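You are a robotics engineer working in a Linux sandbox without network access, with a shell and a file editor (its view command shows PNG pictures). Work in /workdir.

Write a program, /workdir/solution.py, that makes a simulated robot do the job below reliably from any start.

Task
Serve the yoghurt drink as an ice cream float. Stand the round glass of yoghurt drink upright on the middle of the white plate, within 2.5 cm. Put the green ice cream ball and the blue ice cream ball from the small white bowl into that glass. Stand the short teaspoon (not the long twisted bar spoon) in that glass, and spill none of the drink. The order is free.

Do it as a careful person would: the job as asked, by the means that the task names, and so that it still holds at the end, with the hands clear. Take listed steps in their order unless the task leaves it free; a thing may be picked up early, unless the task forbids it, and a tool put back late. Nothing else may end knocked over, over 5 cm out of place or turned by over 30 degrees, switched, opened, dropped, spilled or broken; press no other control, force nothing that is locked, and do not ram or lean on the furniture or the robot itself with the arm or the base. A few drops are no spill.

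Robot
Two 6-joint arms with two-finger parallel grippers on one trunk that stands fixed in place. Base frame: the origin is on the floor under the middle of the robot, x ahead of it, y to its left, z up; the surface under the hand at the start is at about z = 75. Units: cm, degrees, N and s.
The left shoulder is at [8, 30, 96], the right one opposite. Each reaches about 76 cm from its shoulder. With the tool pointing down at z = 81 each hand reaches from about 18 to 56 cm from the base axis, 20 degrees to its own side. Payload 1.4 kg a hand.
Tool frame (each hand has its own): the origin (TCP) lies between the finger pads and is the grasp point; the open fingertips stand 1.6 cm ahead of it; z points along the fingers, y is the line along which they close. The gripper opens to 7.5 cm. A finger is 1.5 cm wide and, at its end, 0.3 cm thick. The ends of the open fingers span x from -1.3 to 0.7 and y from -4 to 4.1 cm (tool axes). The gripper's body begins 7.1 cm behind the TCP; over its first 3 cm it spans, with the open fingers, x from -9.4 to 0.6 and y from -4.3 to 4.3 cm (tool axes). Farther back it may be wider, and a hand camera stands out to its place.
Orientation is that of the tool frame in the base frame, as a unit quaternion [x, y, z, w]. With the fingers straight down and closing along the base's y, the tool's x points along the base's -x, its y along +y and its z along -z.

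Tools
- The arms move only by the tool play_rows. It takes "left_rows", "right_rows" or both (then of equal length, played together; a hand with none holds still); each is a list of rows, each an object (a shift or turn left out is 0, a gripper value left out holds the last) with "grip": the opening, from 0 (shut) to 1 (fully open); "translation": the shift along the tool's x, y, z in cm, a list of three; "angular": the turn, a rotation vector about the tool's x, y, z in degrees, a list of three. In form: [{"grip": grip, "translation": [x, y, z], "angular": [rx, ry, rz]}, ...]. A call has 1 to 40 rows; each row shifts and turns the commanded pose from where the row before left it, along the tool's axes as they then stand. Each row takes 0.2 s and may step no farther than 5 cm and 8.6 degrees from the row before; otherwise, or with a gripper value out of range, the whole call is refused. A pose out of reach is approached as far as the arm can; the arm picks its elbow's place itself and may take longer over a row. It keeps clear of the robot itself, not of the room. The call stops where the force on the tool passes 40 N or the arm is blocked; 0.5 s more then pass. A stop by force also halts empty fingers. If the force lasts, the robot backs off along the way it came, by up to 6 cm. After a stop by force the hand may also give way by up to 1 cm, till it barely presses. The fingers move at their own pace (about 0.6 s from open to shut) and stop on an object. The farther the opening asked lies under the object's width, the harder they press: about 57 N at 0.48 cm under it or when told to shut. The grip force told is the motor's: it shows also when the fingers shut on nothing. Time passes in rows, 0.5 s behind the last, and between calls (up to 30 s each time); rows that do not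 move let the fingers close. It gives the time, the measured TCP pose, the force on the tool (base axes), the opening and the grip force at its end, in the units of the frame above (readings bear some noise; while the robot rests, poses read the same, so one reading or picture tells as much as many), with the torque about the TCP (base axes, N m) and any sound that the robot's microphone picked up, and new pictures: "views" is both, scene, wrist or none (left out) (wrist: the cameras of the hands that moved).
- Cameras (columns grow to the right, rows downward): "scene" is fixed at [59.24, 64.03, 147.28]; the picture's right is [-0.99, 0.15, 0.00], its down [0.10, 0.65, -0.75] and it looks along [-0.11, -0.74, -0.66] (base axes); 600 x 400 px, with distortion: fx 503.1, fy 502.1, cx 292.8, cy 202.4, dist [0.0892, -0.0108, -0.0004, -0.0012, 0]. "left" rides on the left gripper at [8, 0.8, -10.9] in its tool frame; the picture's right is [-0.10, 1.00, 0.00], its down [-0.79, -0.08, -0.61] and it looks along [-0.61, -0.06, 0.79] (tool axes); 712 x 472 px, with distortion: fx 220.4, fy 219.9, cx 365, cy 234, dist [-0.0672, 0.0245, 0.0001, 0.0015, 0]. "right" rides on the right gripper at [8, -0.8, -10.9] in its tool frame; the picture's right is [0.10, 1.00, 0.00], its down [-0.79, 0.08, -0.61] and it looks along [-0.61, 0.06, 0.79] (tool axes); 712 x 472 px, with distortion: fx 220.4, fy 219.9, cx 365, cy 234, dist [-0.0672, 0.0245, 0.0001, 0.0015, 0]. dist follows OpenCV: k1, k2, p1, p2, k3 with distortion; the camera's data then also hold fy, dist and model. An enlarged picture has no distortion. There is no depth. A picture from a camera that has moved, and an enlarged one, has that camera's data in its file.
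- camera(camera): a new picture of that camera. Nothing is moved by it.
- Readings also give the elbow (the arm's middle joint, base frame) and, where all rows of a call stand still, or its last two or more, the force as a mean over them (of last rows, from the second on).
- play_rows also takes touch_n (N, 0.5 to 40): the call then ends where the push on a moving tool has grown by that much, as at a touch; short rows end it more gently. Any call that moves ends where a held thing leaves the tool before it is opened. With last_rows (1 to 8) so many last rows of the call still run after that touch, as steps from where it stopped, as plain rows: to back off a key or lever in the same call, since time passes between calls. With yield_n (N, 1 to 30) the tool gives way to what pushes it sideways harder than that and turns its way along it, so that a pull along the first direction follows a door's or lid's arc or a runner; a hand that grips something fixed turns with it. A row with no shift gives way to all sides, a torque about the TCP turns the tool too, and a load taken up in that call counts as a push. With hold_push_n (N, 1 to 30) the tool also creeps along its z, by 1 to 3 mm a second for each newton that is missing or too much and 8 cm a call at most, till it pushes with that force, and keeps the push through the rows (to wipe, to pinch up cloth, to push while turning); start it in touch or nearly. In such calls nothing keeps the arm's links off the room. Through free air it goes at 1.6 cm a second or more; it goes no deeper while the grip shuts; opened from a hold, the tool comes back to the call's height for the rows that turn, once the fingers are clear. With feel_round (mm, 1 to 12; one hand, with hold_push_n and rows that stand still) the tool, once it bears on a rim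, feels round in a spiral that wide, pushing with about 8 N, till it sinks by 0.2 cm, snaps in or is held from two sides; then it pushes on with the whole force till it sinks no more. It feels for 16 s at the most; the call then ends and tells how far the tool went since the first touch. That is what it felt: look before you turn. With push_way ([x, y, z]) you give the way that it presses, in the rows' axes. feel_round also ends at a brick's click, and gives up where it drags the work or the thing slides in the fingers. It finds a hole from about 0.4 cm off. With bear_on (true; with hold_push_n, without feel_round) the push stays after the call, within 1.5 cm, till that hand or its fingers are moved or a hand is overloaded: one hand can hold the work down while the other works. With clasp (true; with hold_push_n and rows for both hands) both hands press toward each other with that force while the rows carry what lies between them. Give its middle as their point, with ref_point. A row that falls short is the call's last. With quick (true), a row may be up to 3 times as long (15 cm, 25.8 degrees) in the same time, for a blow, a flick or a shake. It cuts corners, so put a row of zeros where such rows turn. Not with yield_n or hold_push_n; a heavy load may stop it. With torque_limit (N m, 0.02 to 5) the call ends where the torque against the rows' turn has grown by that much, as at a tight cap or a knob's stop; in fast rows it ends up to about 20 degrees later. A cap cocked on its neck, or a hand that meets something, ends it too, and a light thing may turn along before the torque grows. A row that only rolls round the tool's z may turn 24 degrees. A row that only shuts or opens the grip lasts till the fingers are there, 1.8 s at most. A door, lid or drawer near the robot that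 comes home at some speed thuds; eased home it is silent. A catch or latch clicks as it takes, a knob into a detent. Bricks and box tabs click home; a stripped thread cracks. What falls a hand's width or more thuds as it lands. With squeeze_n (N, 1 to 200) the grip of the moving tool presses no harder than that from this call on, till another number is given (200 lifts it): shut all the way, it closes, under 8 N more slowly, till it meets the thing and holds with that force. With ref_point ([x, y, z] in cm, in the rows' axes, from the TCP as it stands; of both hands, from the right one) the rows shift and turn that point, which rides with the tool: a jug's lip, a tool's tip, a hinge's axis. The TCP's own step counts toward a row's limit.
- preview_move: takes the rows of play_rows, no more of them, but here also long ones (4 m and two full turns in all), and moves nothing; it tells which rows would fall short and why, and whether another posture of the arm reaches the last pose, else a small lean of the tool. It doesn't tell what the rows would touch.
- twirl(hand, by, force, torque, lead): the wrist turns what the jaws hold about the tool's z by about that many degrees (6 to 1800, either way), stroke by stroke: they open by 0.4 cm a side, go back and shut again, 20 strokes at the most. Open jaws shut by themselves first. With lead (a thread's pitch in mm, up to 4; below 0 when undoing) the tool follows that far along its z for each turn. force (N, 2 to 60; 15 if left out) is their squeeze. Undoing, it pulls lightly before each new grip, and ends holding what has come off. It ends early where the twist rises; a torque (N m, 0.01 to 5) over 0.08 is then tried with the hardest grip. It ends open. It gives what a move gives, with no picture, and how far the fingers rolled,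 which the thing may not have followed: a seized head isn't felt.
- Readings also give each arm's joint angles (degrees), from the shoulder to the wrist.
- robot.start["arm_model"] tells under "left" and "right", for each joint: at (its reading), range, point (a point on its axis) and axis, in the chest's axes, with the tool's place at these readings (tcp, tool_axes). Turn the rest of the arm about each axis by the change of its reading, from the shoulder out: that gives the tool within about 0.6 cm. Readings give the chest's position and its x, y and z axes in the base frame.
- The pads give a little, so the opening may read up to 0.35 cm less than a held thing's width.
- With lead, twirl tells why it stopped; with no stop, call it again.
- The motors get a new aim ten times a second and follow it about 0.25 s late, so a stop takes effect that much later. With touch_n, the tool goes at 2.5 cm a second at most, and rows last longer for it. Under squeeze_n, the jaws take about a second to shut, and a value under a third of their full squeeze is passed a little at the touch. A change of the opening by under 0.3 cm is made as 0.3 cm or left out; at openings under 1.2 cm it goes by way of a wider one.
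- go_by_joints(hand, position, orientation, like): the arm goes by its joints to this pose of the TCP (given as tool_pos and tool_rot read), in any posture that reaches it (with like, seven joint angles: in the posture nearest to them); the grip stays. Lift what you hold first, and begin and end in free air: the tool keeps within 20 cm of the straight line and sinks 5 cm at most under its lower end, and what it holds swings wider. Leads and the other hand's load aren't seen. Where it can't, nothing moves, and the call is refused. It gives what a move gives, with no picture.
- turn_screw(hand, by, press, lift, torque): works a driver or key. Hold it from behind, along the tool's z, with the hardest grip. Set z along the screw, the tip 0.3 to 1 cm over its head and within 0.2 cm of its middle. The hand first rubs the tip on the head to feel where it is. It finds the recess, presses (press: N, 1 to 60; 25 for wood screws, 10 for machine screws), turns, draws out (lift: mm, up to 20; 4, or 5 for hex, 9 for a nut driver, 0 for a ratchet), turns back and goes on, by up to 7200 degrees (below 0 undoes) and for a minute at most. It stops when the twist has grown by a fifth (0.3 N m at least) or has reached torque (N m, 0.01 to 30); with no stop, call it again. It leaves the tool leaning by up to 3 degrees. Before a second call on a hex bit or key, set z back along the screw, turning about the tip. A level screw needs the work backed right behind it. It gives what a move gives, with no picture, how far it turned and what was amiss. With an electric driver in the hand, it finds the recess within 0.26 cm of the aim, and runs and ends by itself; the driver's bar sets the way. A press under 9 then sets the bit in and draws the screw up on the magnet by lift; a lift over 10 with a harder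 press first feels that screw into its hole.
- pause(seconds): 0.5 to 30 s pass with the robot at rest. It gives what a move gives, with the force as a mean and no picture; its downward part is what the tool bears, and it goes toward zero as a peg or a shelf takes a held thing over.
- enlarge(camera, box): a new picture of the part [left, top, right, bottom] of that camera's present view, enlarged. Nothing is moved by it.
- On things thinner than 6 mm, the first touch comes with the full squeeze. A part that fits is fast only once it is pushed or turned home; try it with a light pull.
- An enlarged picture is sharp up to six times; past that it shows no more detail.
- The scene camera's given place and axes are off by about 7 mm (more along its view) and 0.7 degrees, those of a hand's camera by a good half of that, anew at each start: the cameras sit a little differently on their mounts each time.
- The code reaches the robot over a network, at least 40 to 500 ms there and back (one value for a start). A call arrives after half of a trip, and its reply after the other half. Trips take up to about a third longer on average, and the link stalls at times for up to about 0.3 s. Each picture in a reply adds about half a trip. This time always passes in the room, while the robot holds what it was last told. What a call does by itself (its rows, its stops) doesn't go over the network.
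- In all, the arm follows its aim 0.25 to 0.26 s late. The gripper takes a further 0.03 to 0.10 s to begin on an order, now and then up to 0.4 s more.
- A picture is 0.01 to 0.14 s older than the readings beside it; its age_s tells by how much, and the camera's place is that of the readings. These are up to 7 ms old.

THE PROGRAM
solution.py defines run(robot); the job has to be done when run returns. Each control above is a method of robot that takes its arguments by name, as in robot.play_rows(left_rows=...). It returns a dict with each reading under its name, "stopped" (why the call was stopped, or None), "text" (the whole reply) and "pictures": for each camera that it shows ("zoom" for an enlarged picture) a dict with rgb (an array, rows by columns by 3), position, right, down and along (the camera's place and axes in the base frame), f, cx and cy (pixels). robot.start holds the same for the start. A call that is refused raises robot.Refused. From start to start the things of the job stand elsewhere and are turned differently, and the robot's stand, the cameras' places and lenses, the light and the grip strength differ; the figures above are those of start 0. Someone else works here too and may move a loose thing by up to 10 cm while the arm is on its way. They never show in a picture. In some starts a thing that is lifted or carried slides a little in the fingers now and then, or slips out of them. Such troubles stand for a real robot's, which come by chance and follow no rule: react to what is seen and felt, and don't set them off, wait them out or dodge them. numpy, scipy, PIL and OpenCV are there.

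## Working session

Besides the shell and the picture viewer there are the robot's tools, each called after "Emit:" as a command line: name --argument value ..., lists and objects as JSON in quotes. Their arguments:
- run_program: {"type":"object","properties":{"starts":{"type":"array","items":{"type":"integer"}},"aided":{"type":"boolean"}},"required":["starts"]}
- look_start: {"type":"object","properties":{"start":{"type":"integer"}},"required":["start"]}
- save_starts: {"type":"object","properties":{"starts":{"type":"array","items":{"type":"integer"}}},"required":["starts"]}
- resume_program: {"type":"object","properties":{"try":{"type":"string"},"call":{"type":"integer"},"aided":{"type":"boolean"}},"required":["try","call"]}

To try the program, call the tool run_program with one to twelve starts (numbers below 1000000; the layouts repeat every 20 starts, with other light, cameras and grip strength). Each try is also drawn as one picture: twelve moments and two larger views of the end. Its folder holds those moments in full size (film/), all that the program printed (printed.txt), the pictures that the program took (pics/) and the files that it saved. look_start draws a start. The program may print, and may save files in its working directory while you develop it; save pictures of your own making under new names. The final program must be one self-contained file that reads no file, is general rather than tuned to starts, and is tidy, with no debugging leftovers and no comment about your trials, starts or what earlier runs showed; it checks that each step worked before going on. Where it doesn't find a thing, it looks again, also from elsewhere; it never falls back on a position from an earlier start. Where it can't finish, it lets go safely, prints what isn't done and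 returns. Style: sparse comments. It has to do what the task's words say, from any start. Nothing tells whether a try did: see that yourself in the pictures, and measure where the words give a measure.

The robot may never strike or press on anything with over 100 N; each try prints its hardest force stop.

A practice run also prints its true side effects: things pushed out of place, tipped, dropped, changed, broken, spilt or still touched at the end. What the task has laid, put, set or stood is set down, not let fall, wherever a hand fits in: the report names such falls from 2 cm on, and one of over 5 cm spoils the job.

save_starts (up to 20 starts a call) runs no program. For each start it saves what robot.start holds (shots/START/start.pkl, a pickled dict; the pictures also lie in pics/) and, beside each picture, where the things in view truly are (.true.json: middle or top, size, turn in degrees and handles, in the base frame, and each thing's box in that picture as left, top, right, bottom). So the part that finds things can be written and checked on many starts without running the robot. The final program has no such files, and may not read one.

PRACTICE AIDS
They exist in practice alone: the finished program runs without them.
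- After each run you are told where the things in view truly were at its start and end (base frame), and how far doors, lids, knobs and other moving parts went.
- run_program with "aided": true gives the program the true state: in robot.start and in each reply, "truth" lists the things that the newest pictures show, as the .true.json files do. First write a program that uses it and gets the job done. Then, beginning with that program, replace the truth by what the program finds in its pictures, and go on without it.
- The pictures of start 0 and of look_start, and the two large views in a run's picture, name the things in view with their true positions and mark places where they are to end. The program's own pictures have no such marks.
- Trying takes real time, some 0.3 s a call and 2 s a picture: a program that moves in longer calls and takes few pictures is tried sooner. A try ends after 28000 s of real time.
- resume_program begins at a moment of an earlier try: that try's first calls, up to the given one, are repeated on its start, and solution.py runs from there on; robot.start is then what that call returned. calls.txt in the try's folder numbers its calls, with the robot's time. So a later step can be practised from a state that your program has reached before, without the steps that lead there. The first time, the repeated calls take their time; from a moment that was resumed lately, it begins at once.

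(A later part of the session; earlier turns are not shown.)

```bash
cd /workdir; mkdir -p bak/v9; cp src/{base,find,fit,see,arm,room,dev,job}.py bak/v9/; wc -l src/{base,find,fit,see,arm,room,dev,job}.py; cat src/base.py src/find.py
```

```text
  111 src/base.py
  173 src/find.py
   59 src/fit.py
  179 src/see.py
  243 src/arm.py
   88 src/room.py
   81 src/dev.py
  774 src/job.py
 1708 total
"""Serves the yoghurt drink as an ice cream float: the glass onto the plate, then both balls and the teaspoon into it.

Things are found in the pictures by their shape and colour, and measured anew by the hand's camera as it closes in.
Lengths are in cm, in the base frame.
"""
import contextlib
import copy
import itertools
from typing import NamedTuple

import numpy as np
import cv2
from scipy.ndimage import distance_transform_edt, map_coordinates
from scipy.spatial.transform import Rotation as Rot

UP = np.array([0.0, 0.0, 1.0])


def unit(v):
    v = np.asarray(v, float)
    return v / np.linalg.norm(v, axis=-1, keepdims=True)


def rotvec(v):
    return Rot.from_rotvec(v).as_matrix()


def logrot(R):
    return Rot.from_matrix(R).as_rotvec()


def tool_frame(yaw, pitch, roll=0.0):
    """Fingers down, pitched outward by pitch toward the heading yaw, then rolled about them."""
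    down = np.diag([-1.0, 1.0, -1.0])
    return Rot.from_euler('ZY', [yaw, -pitch], degrees=True).as_matrix() @ down @ rotvec([0, 0, np.radians(roll)])


class View:
    def __init__(self, pic):
        self.rgb = np.asarray(pic['rgb'])
        self.p = np.array(pic['position'], float)
        u, _, vt = np.linalg.svd(np.array([pic['right'], pic['down'], pic['along']], float).T)
        self.R = u @ vt
        self.K = np.array([[pic['f'], 0, pic['cx']], [0, pic.get('fy', pic['f']), pic['cy']], [0, 0, 1]], float)
        self.dist = np.array(pic.get('dist', np.zeros(5)), float)
        self.open = np.ones(self.rgb.shape[:2], bool)

    def project(self, pts):
        c = (np.asarray(pts, float) - self.p) @ self.R
        z = np.maximum(c[..., 2], 1e-3)
        x, y = c[..., 0] / z, c[..., 1] / z
        k1, k2, p1, p2, k3 = self.dist
        r2 = x * x + y * y
        g = 1 + r2 * (k1 + r2 * (k2 + r2 * k3))
        xd = x * g + 2 * p1 * x * y + p2 * (r2 + 2 * x * x)
        yd = y * g + p1 * (r2 + 2 * y * y) + 2 * p2 * x * y
        return np.stack([self.K[0, 0] * xd + self.K[0, 2], self.K[1, 1] * yd + self.K[1, 2]], -1)

    def sees(self, pts, margin=0):
        c = (np.asarray(pts, float) - self.p) @ self.R
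        px, (h, w) = self.project(pts), self.rgb.shape[:2]
        ahead = c[..., 2] > 0.35 * np.linalg.norm(c, axis=-1)
        inside = np.all((px >= margin) & (px <= np.array([w, h]) - 1 - margin), axis=-1)
        return ahead & inside & self.open[px[..., 1].clip(0, h - 1).astype(int), px[..., 0].clip(0, w - 1).astype(int)]

    def rays(self, px):
        px = np.asarray(px, float)
        n = cv2.undistortPointsIter(px.reshape(-1, 1, 2), self.K, self.dist, None, None, (cv2.TERM_CRITERIA_COUNT, 20, 0))
        d = np.c_[n.reshape(-1, 2), np.ones(len(n))] @ self.R.T
        return unit(d).reshape(px.shape[:-1] + (3,))

    def on_plane(self, px, z):
        d = self.rays(px)
        return self.p + d * ((z - self.p[2]) / d[..., 2])[..., None]


class Kinematics:
    def __init__(self, model, chest_pos, chest_axes):
        C, c = np.array(chest_axes, float).T, np.array(chest_pos, float)
        self.live = [i for i, a in enumerate(model['axis']) if np.linalg.norm(a) > 0.5]
        self.at = np.array(model['at'])[self.live]
        self.range = np.array(model['range'])[self.live]
        self.point = np.array(model['point'])[self.live] @ C.T + c
        self.axis = unit(np.array(model['axis'])[self.live] @ C.T)
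        self.tcp = C @ np.array(model['tcp']) + c
        u, _, vt = np.linalg.svd(C @ np.array(model['tool_axes']).T)
        self.R0 = u @ vt

    def forward(self, q):
        R, t = np.eye(3), np.zeros(3)
        points, axes = [], []
        turns = rotvec(self.axis * np.radians(q - self.at)[:, None])
        for p, a, Q in zip(self.point, self.axis, turns):
            points.append(R @ p + t)
            axes.append(R @ a)
            t = t + R @ (p - Q @ p)
            R = R @ Q
        return R @ self.tcp + t, R @ self.R0, np.array(points), np.array(axes)

    def inverse(self, p, R, q0, margin=2.0):
        lo, hi = self.range[:, 0] + margin, self.range[:, 1] - margin
        q = np.clip(q0, lo, hi)
        for _ in range(40):
            pp, RR, pts, ax = self.forward(q)
            e = np.r_[p - pp, 20 * logrot(R @ RR.T)]
            if np.linalg.norm(e) < 0.02:
                break
            J = np.r_[np.cross(ax, pp - pts).T, 20 * ax.T]
            dq = np.degrees(np.linalg.solve(J.T @ J + 1.0 * np.eye(len(q)), J.T @ e))
            q = np.clip(q + dq * min(1, 25 / np.abs(dq).max()), lo, hi)
        return q, float(np.linalg.norm(e))

TABLE = 75.0
PLATFORM = np.array([[-30, -43, 0], [16, 43, 84]])
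PLATE_R, PLATE_H, PLATE_FLOOR = 8.42, 1.9, 0.6
BOWL_R, BOWL_H, BOWL_FLOOR = 5.8, 4.6, 0.5
BALLS, BALL_R, BALL_IN_HAND = ('green', 'blue'), 1.2, np.array([-0.1, 0, 0.9])
GLASS_Z = np.array([0, 0.3, 0.8, 1.5, 2.2, 3, 4, 5, 6, 7, 8, 8.8])
GLASS_R = np.array([2.66, 3.22, 3.6, 3.88, 3.99, 4.03, 4.0, 3.88, 3.68, 3.45, 3.22, 3.08])
RIM_R, RIM_H, DRINK_R, DRINK_H = 3.1, 9.05, 3.8, 3.2
SPOON_L = 14.0


def channels(rgb):
    """Log brightness, yellowness and greenness."""
    r, g, b = np.log(rgb.astype(np.float32) + 12).transpose(2, 0, 1)
    return np.dstack([(r + g + b) / 3, (r + g) / 2 - b, g - (r + b) / 2])


def tinge(colour, d):
    """How far a difference in those channels looks like a ball's colour: 0 to 1."""
    cold, warm = d[..., 2] - d[..., 1] / 2, d[..., 1] + 2 * d[..., 2] / 3
    return (np.minimum(cold / 0.06, warm / 0.2) if colour == 'green' else np.minimum(cold / 0.15, -d[..., 1] / 0.15)).clip(0, 1)


def blur(img, sigma):
    return cv2.GaussianBlur(img, (0, 0), sigma)


def correlate(img, kernel):
    return cv2.filter2D(img.astype(np.float32), -1, kernel.astype(np.float32), borderType=cv2.BORDER_CONSTANT)


class Plan:
    """A picture resampled onto level planes; rows run along x, columns along y."""

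    def __init__(self, view, xs=(12, 90), ys=(-55, 60), cell=0.2):
        self.view, self.cell = view, cell
        self.x, self.y = np.arange(*xs, cell), np.arange(*ys, cell)
        self.source = channels(view.rgb)
        centre = np.array([self.x.mean(), self.y.mean(), TABLE])
        per_cell = view.K[0, 0] * cell / np.linalg.norm(centre - view.p)
        if per_cell > 1.5:
            self.source = blur(self.source, 0.4 * per_cell)

    @classmethod
    def around(cls, view, centre, reach, cell):
        return cls(view, (centre[0] - reach, centre[0] + reach), (centre[1] - reach, centre[1] + reach), cell)

    def distance(self, centre):
        return np.hypot(self.x[:, None] - centre[0], self.y - centre[1])

    def points(self, z):
        return np.stack(np.broadcast_arrays(self.x[:, None], self.y[None], z), -1)

    def covered(self, z):
        """How far each place lies behind the edge of the robot's platform, as the camera sees it."""
        pts, eye = self.points(z), self.view.p
        overhead = pts + (eye - pts) * np.clip((PLATFORM[1, 2] - z) / (eye[2] - z), 0, 1)
        return np.minimum(PLATFORM[1, 0] - np.minimum(pts[..., 0] + 1, overhead[..., 0]), PLATFORM[1, 1] - np.abs(overhead[..., 1]))

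    def layer(self, z):
        pts = self.points(z)
        px = self.view.project(pts).astype(np.float32)
        img = cv2.remap(self.source, px[..., 0], px[..., 1], cv2.INTER_LINEAR, borderMode=cv2.BORDER_REPLICATE)
        return img, self.view.sees(pts, 2) & (self.covered(z) < 0)

    def offsets(self, reach):
        a = np.arange(-np.ceil(reach / self.cell), np.ceil(reach / self.cell) + 1) * self.cell
        return np.meshgrid(a, a, indexing='ij')

    def ring(self, z, radius, floor=0.012):
        """How well the edges round each place follow a level circle: 1 at most."""
        img, seen = self.layer(z)
        g = blur(img[..., 0], 0.8)
        gx, gy = cv2.Sobel(g, -1, 0, 1) / 8, cv2.Sobel(g, -1, 1, 0) / 8
        norm = seen / (blur(gx * gx + gy * gy, 1.0) + floor ** 2)
        dx, dy = self.offsets(radius + 1)
        k = np.exp(-0.5 * ((np.hypot(dx, dy) - radius) / (0.8 * self.cell)) ** 2)
        k, a = k / k.sum(), 2 * np.arctan2(dy, dx)
        return correlate((gx * gx - gy * gy) * norm, k * np.cos(a)) + correlate(2 * gx * gy * norm, k * np.sin(a))

    def disc(self, img, outer, inner=-1.0):
        r = np.hypot(*self.offsets(outer))
        k = (r <= outer) & (r > inner)
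        return correlate(img, k / k.sum())

    def peaks(self, score, count=3, apart=4.0):
        score, out = score.copy(), []
        for _ in range(count):
            i, j = np.unravel_index(score.argmax(), score.shape)
            out.append((float(score[i, j]), np.array([self.x[i], self.y[j]])))
            score[self.distance(out[-1][1]) < apart] = -np.inf
        return out

    def table_colour(self):
        img, seen = self.layer(TABLE)
        return np.median(img[seen] if seen.any() else self.source.reshape(-1, 3), axis=0)

    def plate(self):
        return self.ring(TABLE + PLATE_H, PLATE_R)

    def bowl(self):
        img, _ = self.layer(TABLE + BOWL_H)
        return self.ring(TABLE + BOWL_H, BOWL_R - 0.1) * np.minimum(self.disc(self.plain(img), BOWL_R - 0.8) / 0.3, 1)

    def glass(self, foot=TABLE):
        ref = self.table_colour()
        img, seen = self.layer(foot + DRINK_H)
        d = img - ref
        drink = np.clip(np.maximum(d[..., 1] / 0.2, (img[..., 0] - 5.35) / 0.1), 0, 1) * (d[..., 0] > -0.3) * (d[..., 1] < 0.6) * seen
        fill = self.disc(drink, DRINK_R - 0.5)
        return fill * (self.ring(foot + RIM_H, RIM_R) + self.ring(foot + DRINK_H, DRINK_R)).clip(0)

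    def plain(self, img):
        """How much each place looks like bare counter or white china."""
        d = img - self.table_colour()
        gx, gy = np.gradient(blur(img[..., 0], 0.2 / self.cell), self.cell)
        odd = (d[..., 0] / 0.7) ** 4 + (d[..., 1] / 0.16) ** 2 + (d[..., 2] / 0.08) ** 2 + (gx * gx + gy * gy) / 0.35 ** 2
        return np.exp(-odd)

    def tint(self, colour, z):
        img, seen = self.layer(z)
        return tinge(colour, img - self.table_colour()) * seen

    def ball(self, colour, z):
        img, tint = self.layer(z)[0], self.tint(colour, z)
        spot = self.disc(tint, BALL_R - 0.2) - 1.5 * self.disc(tint, BALL_R + 1.6, BALL_R + 0.7)
        return spot * np.minimum(self.disc(self.plain(img), BALL_R + 3, BALL_R + 0.7) / 0.5, 1)

    def spoons(self, z=TABLE, headings=range(0, 360, 6), where=True):
        """The likeliest teaspoons, each as score, middle and way from handle to bowl. A part may lie under the platform."""
        (img, seen), depth = self.layer(z + 0.7), self.covered(z + 0.7)
        level = (img[..., 0] * 40).astype(np.uint8)
        ground = cv2.medianBlur(level, 2 * int(3.5 / self.cell) + 1) / 40
        tint = np.linalg.norm(img[..., 1:] - self.table_colour()[1:], axis=-1)
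        mark = np.tanh((np.hypot(img[..., 0] - ground, tint) / 0.2) ** 2) * self.view.sees(self.points(z + 0.7), 2) * (depth < 1.2)
        for score, centre in self.peaks(self.plate(), 1):
            if score > 0.6:
                mark *= np.where(np.abs(self.distance(centre) - PLATE_R) < 1.0, 0.5, 1)
        under, clear = depth > -0.5, seen & (depth < -2)
        metal, plain = np.where(under, 0.55, mark), self.plain(img) * clear
        dx, dy = self.offsets(SPOON_L / 2 + 3)
        best, heading = np.full(seen.shape, -1.0), np.zeros(seen.shape)

        def mean(img, part):
            return correlate(img, part / part.sum())
        for h in np.radians(headings):
            u, v = dx * np.cos(h) + dy * np.sin(h), dy * np.cos(h) - dx * np.sin(h)
            oval, off, handle = np.hypot((u - 4.8) / 2.15, v / 1.45), np.abs(v), (u > -6.6) & (u < 1.8)
            neck, grip = mean(metal, handle & (u > -2) & (off < 0.22)), mean(metal, handle & (u < -2) & (off < 0.3))
            flank = np.maximum(*(mean(mark, handle & (side * v > 0.8) & (side * v < 1.6)) for side in (1, -1)))
            beyond = np.maximum(*(mean(mark, (side * u > 7.7) & (side * u < 10) & (off < 0.4)) for side in (1, -1)))
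            cup = mean(metal, oval < 0.9) - mean(mark, (oval > 1.3) & (oval < 1.8))
            around = (np.abs(u) < 9.5) & (off < 3.5) & (oval > 1.5) & ((off > 1.3) | (u < -8))
            score = cup.clip(0) ** 0.4 * ((neck - flank).clip(0) * (grip - flank).clip(0) * (grip - 0.7 * beyond).clip(0)) ** 0.2
            score *= np.minimum((mean(plain, around) + 0.05) / (0.75 * mean(clear, around) + 0.07), 1)
            score *= (4 - 5 * mean(under, (np.abs(u) < 7) & (off < 0.3))).clip(0, 1)
            heading[score > best], best = h, np.maximum(best, score)
        for score, xy in self.peaks(best * where, 3, 6.0):
            h = heading.flat[self.distance(xy).argmin()]
            way = np.array([np.cos(h), np.sin(h), 0])
            if not self.long_stem(mark, xy + 4.8 * way[:2], h):
                yield score, np.r_[xy, z], way

    def long_stem(self, mark, scoop, heading):
        """Whether the stem runs on past where a teaspoon's would end."""
        angle = heading + np.radians(np.linspace(-12, 12, 33))[:, None, None]
        back, aside = np.arange(3, 17, 0.25)[:, None], np.array([-0.9, 0, 0.9])
        x, y = scoop[0] - back * np.cos(angle) - aside * np.sin(angle), scoop[1] - back * np.sin(angle) + aside * np.cos(angle)
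        across = map_coordinates(mark, [(x - self.x[0]) / self.cell, (y - self.y[0]) / self.cell], order=1)
        ridge = across[..., 1] - across[..., ::2].max(-1)
        ridge = ridge[ridge.sum(1).argmax()]
        return ridge[back[:, 0] > 13].mean() > max(0.4 * ridge[back[:, 0] < 11].mean(), 0.1)
```

```bash
cd /workdir; cat src/job.py
```

```text
SHAPES = {'plate': plate_outline, 'bowl': bowl_outline, 'glass': glass_outline}
LIKELY = {'plate': 0.48, 'bowl': 0.42, 'glass': 0.5}
SURE = {'plate': 0.64, 'bowl': 0.52, 'glass': 0.58}
CLEAR = {'plate': 0.62, 'bowl': 0.6, 'glass': 0.88, 'spoon': 0.6, 'green': np.inf, 'blue': np.inf}
GLASS_GRIP_H, TOP_REACH, SIDE_REACH = 7.25, 62, 80
SPOON_GRIP, SPOON_OPENING, TIP_CORNER = 3.9, 3.2, np.array([-0.6, 0, 1.6])
SPOON_DROOP, TRIES = 4, 7
GLASS_SQUEEZE, SPOON_SQUEEZE = 35, 12


def turn_by(degrees):
    return rotvec(np.radians(degrees) * UP)


def apart(a, b):
    return np.linalg.norm(flat(a - b))


class HeldGlass:
    """The glass's foot and axis in the tool frame, and the hand's unread tilt."""

    def __init__(self, arm, look, foot):
        self.arm, self.origin = arm, foot
        self.note(look, foot)
        self.unread = look.tool.T @ arm.R

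    def note(self, look, foot):
        self.foot, self.axis = look.tool.T @ (foot - look.tcp), look.tool.T @ UP

    def follow(self, look):
        tilt = np.cross(look.tool @ self.axis, UP)[:2]
        foot, tilt, score = look.measure(glass_outline, look.tcp + look.tilted(tilt).tool @ self.foot, 0.8, tilt)
        log_fit(look, 'glass', foot, tilt, score)  #D
        if score > LIKELY['glass']:
            self.note(look.tilted(tilt), foot)
            log('held', self.foot, self.axis)  #D

    def upright(self, yaw):
        """For a heading of the hand: its orientation as read, and the way from it to the foot."""
        R = rotvec(np.cross(self.arm.R @ self.axis, UP)) @ self.arm.R
        R = turn_by(yaw - heading((R @ self.unread)[:, 2])) @ R
        return R @ self.unread, R @ self.foot


class SpoonGrasp(NamedTuple):
    """along counts from the spoon's middle toward its bowl; with sense 1 the bowl is on the camera's side."""
    arm: Arm
    along: float
    slant: float
    sense: int = 1
    bank: float = 0

    def pose(self, centre, way):
        c, s = np.cos(np.radians(self.slant)), np.sin(np.radians(self.slant))
        x, z = c * self.sense * way + s * UP, s * self.sense * way - c * UP
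        R = rotvec(np.radians(self.bank) * way) @ np.c_[x, np.cross(z, x), z]
        return centre + self.along * way - R @ TIP_CORNER, R

    def sights(self):
        """The heights above the grasp from which the camera shows the whole spoon."""
        spoon = np.zeros(3), np.array([1.0, 0, 0])
        p, R = self.pose(*spoon)
        return [rise for rise in (3.5, 5, 6.5, 8) if self.arm.lens.sees((spoon_points(*spoon) - p - rise * UP) @ R, 45).all()]


class HeldSpoon:
    """The gripped point and the spoon's tip, in the tool frame."""

    def __init__(self, grasp):
        slant = np.radians(grasp.slant + SPOON_DROOP)
        self.grasp, self.arm, self.grip = grasp, grasp.arm, TIP_CORNER + [0.2, 0, -0.45]
        self.tip = self.grip + (SPOON_L / 2 - grasp.along) * np.array([grasp.sense * np.cos(slant), 0, np.sin(slant)])
        self.doubts = itertools.cycle((9, -18, 9))

    @property
    def axis(self):
        return unit(self.tip - self.grip)

    def ends(self):
        return np.array([self.tip - SPOON_L * self.axis, self.tip])

    def drooped(self, degrees):
        return self.grip + rotvec([0, -np.radians(degrees), 0]) @ (self.tip - self.grip)

    def fit(self, look, droop):
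        """The score and the tip of the spoon's bowl, sought from a guess at how far it has drooped."""
        tip = self.drooped(droop)
        for reach in (0.8, 0.4):
            way = look.tool @ unit(tip - self.grip)
            scoop, _, score = look.measure(scoop_outline(way, look.tool[:, 1]), look.tcp + look.tool @ tip - 2 * way, reach, height=reach, lean=0.01)
            scoop = look.tool.T @ (scoop - look.tcp)
            tip = scoop + 2 * unit(scoop - self.grip)
        return score - 0.02 * np.linalg.norm(tip - self.tip), tip

    def look(self):
        """Measures the spoon in a new picture, unless it is held edge on. Gives the picture with the spoon left out."""
        look = self.arm.look()
        if self.arm.width > 0.45:
            score, tip = max((self.fit(look, droop) for droop in (-9, 0, 9, 18)), key=lambda fit: fit[0])
            log('scoop', round(score, 2), tip, 'was', self.tip)  #D
            if score > 0.6:
                self.tip = tip
        tip, way = look.tcp + look.tool @ self.tip, look.tool @ self.axis
        rim = scoop_outline(1.15 * way, 1.25 * look.tool[:, 1])(None)[:, :3]
        return look.hiding(tip - 2.1 * way + rim).hiding(tip - np.outer([4, 4, 12, 12], way) + np.outer([.5, -.5, .6, -.6], look.tool[:, 1]))


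class Job:
    def __init__(self, robot):
        self.robot, self.room = robot, Room()
        self.arms = [Arm(robot, 'right'), Arm(robot, 'left')]
        self.scene_error = np.zeros(3)
        self.last_seen, self.bumps, self.tried = {}, [], {name: [] for name in (*BALLS, 'spoon')}
        self.brought, self.done, self.changed = set(), set(), False
        self.sides = itertools.cycle([(37, 35), (27, -35), (7, 50), (45, -10)])

    def take(self, arm):
        for other in self.arms:
            if other is not arm:
                other.park()
        return arm

    def travel(self, arm, p, R, load=None, grip=None, step=3.0):
        q = arm.solve(p, R)
        if q is None:
            raise Trouble('a place is out of reach')
        body, options = hand_points(arm.width), {} if grip is None else {'grip': grip, 'squeeze_n': 200}
        self.take(arm).swing(q, body if load is None else np.vstack([body, load]), step, **options)

    def bring(self, arm):
        """Only from here on may the hand's load end up in its place."""
        self.brought.add(arm.held)
        self.changed = True

    def deliver(self, arm, action, put_back=None):
        """Tries action for as long as the hand has its load; failing that, puts the load back."""
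        name = arm.held
        for attempt in [action] * 3 + [put_back or (lambda: self.put_back(arm))] * 2:
            try:
                return attempt()
            except Trouble as trouble:
                print(f'{TITLES[name]} is not there yet: {trouble}')
                log('trouble', trouble)  #D
                if not (arm.held and arm.holds(name)):
                    arm.held, self.last_seen[name] = None, flat(arm.p) + TABLE * UP
                    return None
        with contextlib.suppress(Trouble):
            arm.lower(arm.p, TABLE, step=0.8)
        arm.release(1.5)

    def put_back(self, arm):
        p, R = arm.took
        arm.rise(22 if arm.held == 'spoon' else 13)
        self.travel(arm, p + 9 * UP, R)
        arm.reach(p + 1.5 * UP, step=0.8)
        arm.lower(p, p[2] - 0.5)
        arm.relax()
        arm.release(1.2)

    # Finding things

    def scene(self):
        return View(self.robot.camera(camera='scene')['pictures']['scene'])

    def overviews(self):
        """The counter from the fixed camera and from the hands, with the arms turned several ways."""
        for arm in self.arms:
            arm.park()
        yield self.scene()
        eye = View(self.robot.start['pictures']['scene']).p
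        for arm in sorted(self.arms, key=lambda a: apart(a.base, eye)):
            for turn in (0, 35, 65):
                self.take(arm).fold(turn)
                yield self.scene()
                yield arm.look()

    def guesses(self, name):
        """Places that may hold a thing, each with whether it clearly does. The doubtful ones come last."""
        doubtful = []
        for view in self.overviews():
            by_hand = isinstance(view, Look)
            plan = Plan(view, cell=0.3 if by_hand and name in SHAPES else 0.2)
            within = np.minimum(*(plan.distance(arm.base) for arm in self.arms)) < (SIDE_REACH if name == 'glass' else TOP_REACH)
            if name == 'spoon':
                peaks = [(score, centre[:2]) for score, centre, _ in plan.spoons(where=within)][:2]
            else:
                peaks = plan.peaks(within * (1.5 * plan.ball(name, TABLE + BALL_R + 0.4) if name in BALLS else getattr(plan, name)()), 2, 6.0)
            for value, xy in peaks:
                log('guess', name, by_hand, round(value, 2), xy, rel(name, xy))  #D
                value, place = (0.8 * value, np.r_[xy, TABLE]) if by_hand else (value, np.r_[xy, TABLE] - self.scene_error)
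                if value > CLEAR[name]:
                    yield place, True
                elif value > 0.4:
                    doubtful.append((value, place))
        places = [place for _, place in sorted(doubtful, key=lambda guess: -guess[0])]
        yield from [(place, False) for i, place in enumerate(places) if all(apart(place, better) > 6 for better in places[:i])][:5]

    def vantage(self, target, distance, height, steepest, aside, arms):
        """An arm and a pose from which its camera shows target, if need be from beyond the platform's edge."""
        arms = [arm for arm in self.arms if arm.held] or arms or self.arms
        arms = sorted(arms, key=lambda a: np.linalg.norm(target - a.base) + (12 if a.parked else 0))
        for past, pitch, arm in itertools.product((min(PLATFORM[1, 0] + 6, target[0] + 1), -np.inf), range(steepest, 60, 10), arms):
            for turn in (aside, 0, 25, -25, 50, -50, 75, -75):
                R = tool_frame(heading(target - arm.base) + turn, pitch)
                p = target - distance * R[:, 2]
                p[2] = max(p[2], TABLE + max(height, 22 if arm.held == 'spoon' else 18.5 if 'spoon' in self.brought else 0))
                sight = p + R @ arm.mount['p'] - target
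                if (target[0] + sight[0] * (PLATFORM[1, 2] - target[2]) / sight[2] > past
                        and self.room.clearance(p + hand_points(OPEN) @ R.T, ('clutter',)) > 2.5 and arm.solve(p, R) is not None):
                    return arm, p, R
        return None

    def looks(self, places, name=None, distance=17, steepest=12, aside=0, arms=None):
        """Each of the places, then of the guesses at name, with an arm and its picture.

        The hand stays higher over a doubtful place, and over one where it has met something.
        """
        for place, clear in itertools.chain(((place, True) for place in places), self.guesses(name) if name else ()):
            extra = 12 * ((not clear) + sum(apart(place, bump) < 6 for bump in self.bumps))
            found = self.vantage(place, distance + extra, 14 + extra, steepest, aside, arms)
            if found:
                arm, p, R = found
                try:
                    self.travel(arm, p, R, grip=None if arm.held else OPEN)
                except Trouble:
                    self.bumps.append(place)
                    raise
                yield place, arm, arm.look()

    def measure(self, look, name, reaches, near=None, **options):
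        """Updates where a round thing is. Gives the look with its tilt mended, or None."""
        fits = []
        for reach in reaches:
            foot, tilt, score = look.measure(SHAPES[name], self.room.at[name] if near is None else near, reach, **options)
            log_fit(look, name, foot, tilt, score)  #D
            if score > LIKELY[name] and -2.5 < foot[2] - TABLE < 3.5:
                fits.append((score, foot, tilt))
                if score > SURE[name]:
                    break
        if not fits:
            return None
        _, self.room.at[name], tilt = max(fits, key=lambda fit: fit[0])
        return look.tilted(tilt)

    def find(self, name, steepest=12, aside=0):
        """Brings a hand's camera over a round thing and measures it."""
        known = [self.room.at[name]] if name in self.room.at else []
        for place, arm, look in self.looks(known, name, 15 if name == 'bowl' else 17, steepest, aside):
            look = self.measure(look, name, (2.0, 5.0), near=flat(place) + (TABLE + 0.5) * UP)
            if look:
                return arm, look
        self.room.at.pop(name, None)
        raise Missing(f'{TITLES[name]} was not found')

    def where(self, name):
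        if name not in self.room.at:
            self.find(name)
        return self.room.at[name]

    def survey(self):
        for arm in self.arms:
            arm.park()
        for plan, name in itertools.product((Plan(View(self.robot.start['pictures']['scene'])), Plan(self.scene())), SHAPES):
            value, xy = plan.peaks(getattr(plan, name)(), 1)[0]
            log('survey', name, round(value, 2), xy, rel(name, xy))  #D
            if value > CLEAR[name]:
                self.room.at[name] = np.r_[xy, TABLE]
        seen = self.room.at.get('plate')
        self.find('plate')
        if seen is not None and apart(seen, self.room.at['plate']) < 5:
            self.scene_error = flat(seen - self.room.at['plate'])
            for name in set(self.room.at) - {'plate'}:
                self.room.at[name] = self.room.at[name] - self.scene_error

    # The glass

    def glass_grasp(self, foot):
        """The arm and the steepest side grasp that reach the glass with some way to spare."""
        for spare, pitch in [(1.6, pitch) for pitch in range(45, 66, 3)] + [(0.7, pitch) for pitch in range(63, 73, 3)] + [(-0.5, 72)]:
            for arm in sorted(self.arms, key=lambda a: np.linalg.norm(foot - a.base)):
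                for turn in (0, 15, -15, 30, -30, 45, -45):
                    R = tool_frame(heading(foot - arm.base) + turn, pitch)
                    p, ahead = foot + (GLASS_GRIP_H + 0.65 / np.sin(np.radians(pitch))) * UP, unit(flat(R[:, 2]))
                    way = np.array([p - back * R[:, 2] + hand_points(OPEN) @ R.T for back in (0, 4, 8)])
                    if self.room.clearance(way, ('glass', 'plate')).min() > 1.5 and all(
                            arm.solve(p + d, R) is not None for d in (spare * ahead, (spare - 1) * ahead + 6 * UP, 2 * UP - 12 * R[:, 2])):
                        return arm, R, p - foot
        raise Trouble('the glass is out of reach')

    def grasp_glass(self):
        foot = self.where('glass')
        arm, R, grip = self.glass_grasp(foot)
        self.travel(arm, foot + grip - 12 * R[:, 2] + 2 * UP, R, grip=OPEN)
        for back, reach, leeway in ((6.5, 2.0, 5.0), (3.0, 1.0, 2.0), (0.0, 0.7, 1.5), (0.0, 0.5, 1.5)):
            if not self.measure(arm.look(), 'glass', (reach, 5.0)):
                arm.rise(15)
                self.find('glass')
                raise Trouble('the glass was not where it had been seen')
            if apart(self.room.at['glass'], foot) > leeway:
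                raise Trouble('the glass has moved')
            foot = self.room.at['glass']
            if np.linalg.norm(foot + grip - back * R[:, 2] - arm.p) > 0.3:
                arm.reach(foot + grip - back * R[:, 2], step=1.5 if back else 0.6, within=0.5 if back else 0.2)
        arm.seize('glass', GLASS_SQUEEZE)
        self.bring(arm)
        look = self.measure(arm.look(), 'glass', (0.5, 1.5))
        if not look:
            self.release_glass(arm)
            raise Trouble('the glass does not show in the hand')
        return HeldGlass(arm, look, self.room.at.pop('glass'))
< truncated lines 313-485 >
...     for name in set(BALLS) & set(self.room.at):
                    self.room.at[name] = self.room.at[name] + self.room.at['bowl'] - bowl
                self.spot_balls_in_bowl(look, least)
        elif not self.spot_ball(look, colour, ball, leeway, height=0.6):
            look = None
        if not look or apart(self.room.at[colour], ball) > leeway:
            raise Trouble(f'{TITLES[colour]} is not where it was')
        return self.room.at[colour] - look.tool @ BALL_IN_HAND

    def pick_ball(self, colour):
        in_bowl = self.find_ball(colour)
        arm, R = self.ball_grasp(colour)
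        self.travel(arm, self.room.at[colour] - R @ BALL_IN_HAND + 10 * UP, R, grip=BALL_OPENING)
        self.tried[colour].append(R)
        arm.shift(self.track_ball(arm, colour, in_bowl, 1.5, 4.0, 0.4) + 3.2 * UP - arm.p, step=1.2)
        goal = self.track_ball(arm, colour, in_bowl, 0.8, 1.5, 0.58)
        arm.shift(goal + 1.6 * UP - arm.p, step=0.5)
        arm.lower(goal, goal[2] + 0.85, step=0.3)
        log('at ball', arm.p - goal)  #D
        if arm.p[2] > goal[2] + 1.3 or apart(arm.p, goal) > 0.8:
            raise Trouble(f'the fingers did not get round {TITLES[colour]}')
        arm.grip(BALL_CAGE, wait=1)
        if arm.lower(arm.p, goal[2] + (0.2 if in_bowl else -1.0), step=0.25):
            arm.shift(0.6 * (arm.p[2] - arm.aim[2]) * UP)
        log('at ball', arm.p - goal)  #D
        arm.pinch(colour)
        del self.room.at[colour]
        return arm

    def drop_ball(self, arm):
        arm.rise()
        top = self.where('glass') + 9.2 * UP
        for pitch in (17, 24, 31, 38, 45):
            R = tool_frame(heading(top - arm.base), pitch)
            spot = unit(flat(R[:, 2])) * (pitch - 15) * 0.035 - R @ BALL_IN_HAND
            if all(arm.solve(top + spot + R[:, 2] * 2 + rise * UP, R) is not None for rise in (0, 7)):
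                break
        self.bring(arm)
        self.travel(arm, top + spot + (8 if 'spoon' in self.brought else 5) * UP, R, step=1.5)
        for rise, reach, leeway in ((1.8, 2.0, 4.0), (-1.7, 0.7, 1.5)):
            self.face_glass(arm, arm.look(), reach, leeway)
            log_truth(arm.held)  #D
            arm.reach(self.room.at['glass'] + spot + (9.2 + rise) * UP, step=0.7, within=0.3)
        self.face_glass(arm, arm.look(), 0.5, 1.5)
        log_truth(arm.held)  #D
        miss = arm.p - self.room.at['glass'] - spot
        if apart(miss, 0) > 1.3 or miss[2] > 9.2:
            raise Trouble('it did not get into the mouth of the glass')
        arm.release(0.8)
        arm.shift(7 * UP, step=0.8)

    def add_ball(self, colour):
        arm = self.pick_ball(colour)
        self.deliver(arm, lambda: self.drop_ball(arm))

    # The spoon

    def spot_spoon(self, look, near, reach, least, headings=range(0, 360, 6)):
        plan = Plan.around(look, near, reach + 11, 0.125)
        for score, centre, way in plan.spoons(near[2], headings, plan.distance(near) < reach):
            log_spoon(look, centre, heading(way), score)  #D
            if score > least:
                self.last_seen['spoon'] = centre
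                return centre, way
        return None

    def find_spoon(self):
        known = [self.last_seen.pop('spoon')] if 'spoon' in self.last_seen else []
        for place, arm, look in self.looks(known, 'spoon'):
            spoon = self.spot_spoon(look, place, 13, 0.48)
            if spoon:
                beyond = spoon[0] + 14 * unit(flat(spoon[0] - arm.base))
                self.room.map_clutter([look] + [found[2] for found in self.looks([beyond], None, 20, 22, arms=[arm])], *spoon)
                log_clutter(self.room)  #D
                return spoon
        raise Missing('the teaspoon was not found')

    def spoon_grasps(self, turning):
        """Grasps by the handle's end to stand the spoon, or nearer its middle to lay it down better."""
        arms = sorted(self.arms, key=lambda a: a.parked)
        grasps = [SpoonGrasp(arm, -SPOON_GRIP, slant) for slant in (25, 20, 15, 10) for arm in arms]
        if turning:
            holds = ((-1, 0), (-SPOON_GRIP, 0), (-1, 11), (-1, -11), (-1, 18), (-1, -18))
            grasps = [SpoonGrasp(arm, along, slant, sense, bank) for along, bank in holds
                      for slant in (0, -12, 12, -24, 24) for arm in arms for sense in (1, -1)]
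        return [grasp for grasp in grasps if grasp.sights()]

    def hand_fits(self, grasp, spoon, spare):
        (p, R), hand = grasp.pose(*spoon), hand_points(SPOON_OPENING)
        out = unit(flat(p - grasp.arm.base))
        return (self.room.clearance(p + hand[hand[:, 2] < -2] @ R.T) > 1.2 + spare
                and all(grasp.arm.solve(p + d, R) is not None for d in (spare * out - UP, spare * out + 11 * UP, -spare * out)))

    def spoon_entry(self, grasp):
        """The hand's orientation with the held spoon standing in the glass."""
        arm, foot, choices = grasp.arm, self.where('glass'), []
        for lean in (13, 18, 22):
            for turn in (0, 15, -15, 30, -30, 45, -45, 60, -60):
                pitch = 90 - grasp.slant - SPOON_DROOP - lean
                R = tool_frame(heading(foot - arm.base) + turn, pitch)
                p, back = foot + 11 * UP, -unit(flat(R[:, 2]))
                gap = self.room.clearance(p + hand_points(SPOON_OPENING) @ R.T, ('glass', 'clutter'))
                if gap > 1.8 and all(arm.solve(p + d, R) is not None for d in (-UP, 13 * UP, 13 * UP + 8 * back)):
                    choices.append((min(gap, 4) - abs(turn) / 60 - abs(pitch - 48) / 10, R))
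        return max(choices, key=lambda choice: choice[0])[1] if choices else None

    def better_place(self, grasp, spoon, spare):
        """Where grasp can lay the spoon so that it can then be taken by the handle's end."""
        enders = [g for g in self.spoon_grasps(False) if g.slant >= 20 and self.spoon_entry(g) is not None]
        moves = [(turn, np.array([x, y, 0])) for turn in range(-160, 161, 20) for x in (-8, -4, 0, 4, 8, 12) for y in (-8, -4, 0, 4, 8)]
        for turn, by in sorted(moves, key=lambda move: abs(move[0]) / 15 + np.linalg.norm(move[1]))[1:]:
            centre, way = spoon[0] + by, turn_by(turn) @ spoon[1]
            carried = [(spoon[0] + share * by + 4 * UP, turn_by(share * turn) @ spoon[1]) for share in (1 / 3, 2 / 3)]
            if (self.room.clearance(spoon_points(centre + 0.5 * UP, way)) > 3 and self.hand_fits(grasp, (centre, way), spare + 0.5)
                    and all(self.room.clearance(spoon_points(*pose)) > 1.5 and self.hand_fits(grasp, pose, spare) for pose in carried)
                    and any(all(self.hand_fits(g, (centre, turn_by(k) @ way), 1.5) for k in (-9, 9)) for g in enders)):
                return centre, way
        return None

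    def track_spoon(self, arm, spoon, reach, turn):
        seen = self.spot_spoon(arm.look(), spoon[0], reach, 0.38, heading(spoon[1]) + np.linspace(-turn, turn, 17))
        if not seen:
            raise Trouble('the teaspoon is not where it was')
        self.room.shift_clutter(seen[0] - spoon[0])
        return seen

    def hover_over_spoon(self, spoon):
        """Brings a hand over the spoon. Gives the grasp, the spoon as seen from there, and where to lay it if need be."""
        def serves(grasp, turning, spare):
            if not self.hand_fits(grasp, spoon, spare):
                return None
            return self.better_place(grasp, spoon, spare) if turning else self.spoon_entry(grasp)
        for turning in (False, True):
            for grasp in sorted(self.spoon_grasps(turning), key=self.tried['spoon'].count):
                if self.tried['spoon'].count(grasp) < 2 and serves(grasp, turning, 0.6) is not None:
                    p, R = grasp.pose(*spoon)
                    self.travel(grasp.arm, p + 10 * UP, R, grip=SPOON_OPENING)
                    spoon = self.track_spoon(grasp.arm, spoon, 5.5, 20)
                    use = serves(grasp, turning, 0.2)
                    log('spoon plan', grasp.arm.side, grasp[1:], turning, use if turning else use is not None)  #D
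                    if use is not None:
                        return grasp, spoon, use if turning else None
        raise Trouble('the teaspoon is out of reach')

    def pick_spoon(self, grasp, spoon):
        arm = grasp.arm
        for rise in (grasp.sights()[0], 1.5):
            p, R = grasp.pose(*spoon)
            arm.shift(p + (rise + self.room.ground(p) - TABLE) * UP - arm.p, R, step=1.0)
            if rise > 2:
                spoon = self.track_spoon(arm, spoon, 1.8, 8)
        arm.lower(p, p[2] - 2.0)
        log('spoon touch', arm.p - p)  #D
        if arm.p[2] > p[2] + self.room.ground(p) - TABLE + 3.0:
            raise Trouble('the fingers did not get down to the teaspoon')
        arm.seize('spoon', SPOON_SQUEEZE)
        arm.ease()
        return HeldSpoon(grasp)

    def lift_spoon(self, held, height):
        """Draws it out from under the robot's platform first."""
        arm = held.arm
        under = PLATFORM[1, 0] + 2.5 - (arm.p + held.ends() @ arm.R.T)[:, 0].min()
        if under > 0 and arm.p[2] < PLATFORM[1, 2]:
            arm.took = arm.took[0] + [under, 0, 0], arm.took[1]
            arm.shift([under, 0, 2.0], step=0.8)
        arm.rise(height)

    def lay_spoon(self, held, place):
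        arm, (p, R) = held.arm, held.grasp.pose(*place)
        self.lift_spoon(held, 6.0)
        arm.shift(p + 4 * UP - arm.p, R, turn=5.0)
        arm.shift(-2 * UP, step=1.0)
        arm.lower(p, p[2] - 2.0)
        arm.relax()
        arm.release(SPOON_OPENING)
        self.last_seen['spoon'] = place[0]
        arm.rise()

    def stand_spoon(self, held):
        arm, entry = held.arm, self.spoon_entry(held.grasp)
        self.lift_spoon(held, 14 if arm.R[2, 2] < -0.85 else 24)
        if entry is None:
            raise Trouble('the glass is out of reach')
        back = -unit(flat(entry[:, 2]))
        self.bring(arm)
        self.travel(arm, self.room.at['glass'] + 11.5 * UP + 8 * back - entry @ held.tip, entry, load=held.ends(), step=2.0)
        for behind, reach, leeway in ((4.0, 2.0, 4.0), (0.2, 1.0, 1.5)):
            look = self.face_glass(arm, held.look(), reach, leeway)
            log_truth('spoon')  #D
            goal = self.room.at['glass'] + behind * back - look.tool @ held.tip
            arm.reach(goal + 11.0 * UP, step=1.0, within=0.3)
        if arm.lower(goal, goal[2] + 7.2, step=0.7):
            held.tip = held.drooped(next(held.doubts))
            raise Trouble('it met the rim')
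        look = self.face_glass(arm, held.look(), 0.7, 1.5)
        log_truth('spoon')  #D
        goal = self.room.at['glass'] + 0.9 * back - look.tool @ held.tip
        if apart(goal, arm.p) > 2.8:
            raise Trouble('it is not in the mouth of the glass')
        arm.shift(goal + 2.6 * UP - arm.p, step=0.5)
        arm.lower(goal, goal[2] + 0.4, step=0.45, gently=True)
        log('spoon in', arm.p - goal)  #D
        if arm.p[2] > goal[2] + 3.0:
            raise Trouble('it did not reach the bottom')
        arm.look()  #D
        log_truth('spoon')  #D
        arm.release(2.3)
        arm.shift(2.5 * back + 3.5 * UP, step=0.7)
        arm.shift(2 * back + (TABLE + 19 - arm.p[2]) * UP)

    def add_spoon(self):
        for _ in range(2):
            grasp, spoon, place = self.hover_over_spoon(self.find_spoon())
            self.tried['spoon'].append(grasp)
            held = self.pick_spoon(grasp, spoon)
            self.tried['spoon'].clear()
            if place is None:
                return self.deliver(held.arm, lambda: self.stand_spoon(held))
            self.deliver(held.arm, lambda: self.lay_spoon(held, place))

    # The whole job

    def inspect(self):
        """Looks at the glass, from up to three sides, and notes what is where it belongs."""
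        offsets = []
        self.done.discard('glass')
        for steepest, aside in ((17, 0), next(self.sides), next(self.sides)):
            arm, look = self.find('glass', steepest, aside)
            foot = self.room.at['glass']
            log('afloat', [round(look.afloat(colour, foot), 2) for colour in BALLS], sorted(self.brought))  #D
            self.done |= {colour for colour in BALLS if colour in self.brought and look.afloat(colour, foot) > 0.3}
            if 'spoon' in self.brought - self.done:
                near = arm.close_up(look, foot + np.vstack([circle(2, 4.5, 12), circle(14, 5, 12)])[:, :3])
                keep(near, name='near', foot=foot, tilt=(0, 0), score=1, px=near.project(foot + glass_points()))  #D
                log('handle', round(near.handle(foot), 2))  #D
                if near.handle(foot) > 0.08:
                    self.done.add('spoon')
            if self.measure(look.hiding(foot + glass_points()), 'plate', (1.5, 4.0), near=foot - PLATE_FLOOR * UP, height=0.4, lean=1.0):
                offsets.append(apart(foot, self.room.at['plate']))
                log('off the middle', foot - self.room.at['plate'])  #D
            if offsets and np.mean(offsets) < (1.5 if len(offsets) == 1 else 1.9):
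                self.done.add('glass')
            if self.done >= self.brought:
                break
        if not offsets:
            self.room.at.pop('plate', None)

    def attempt(self, step, *args):
        """Gives the number of tries that it counts for."""
        cost = 1
        try:
            step(*args)
        except Trouble as trouble:
            print(f'trying again: {trouble}')
            log('trouble', trouble)  #D
            if isinstance(trouble, Missing):
                cost, self.changed = 3, bool(self.brought)
        for arm in self.arms:
            try:
                arm.rise()
            except Trouble as trouble:
                print(trouble)
        return cost

    def serve(self):
        """Gives the things that did not get to their places."""
        steps = {'glass': (self.place_glass,), 'green': (self.add_ball, 'green'), 'blue': (self.add_ball, 'blue'), 'spoon': (self.add_spoon,)}
        tries = dict.fromkeys(steps, 0)
        self.attempt(self.survey)
        while True:
            left = [name for name in steps if name not in self.done and tries[name] < TRIES and (name == 'glass' or 'glass' in self.room.at)]
            if not left:
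                return [name for name in steps if name not in self.done]
            name = min(set(left) & set(BALLS), key=lambda colour: (tries[colour], BALLS.index(colour))) if left[0] in BALLS else left[0]
            tries[name] += self.attempt(*steps[name])
            if self.changed:
                self.attempt(self.inspect)
                self.changed = False


def run(robot):
    robot = Spy(robot)  #D
    job = Job(robot)
    left = job.serve()
    for arm in job.arms:
        job.attempt(arm.park)
    for name in left:
        print(f'not done: {TITLES[name]} is not seen', 'on the middle of the plate' if name == 'glass' else 'in the glass')
    robot.done()  #D
```

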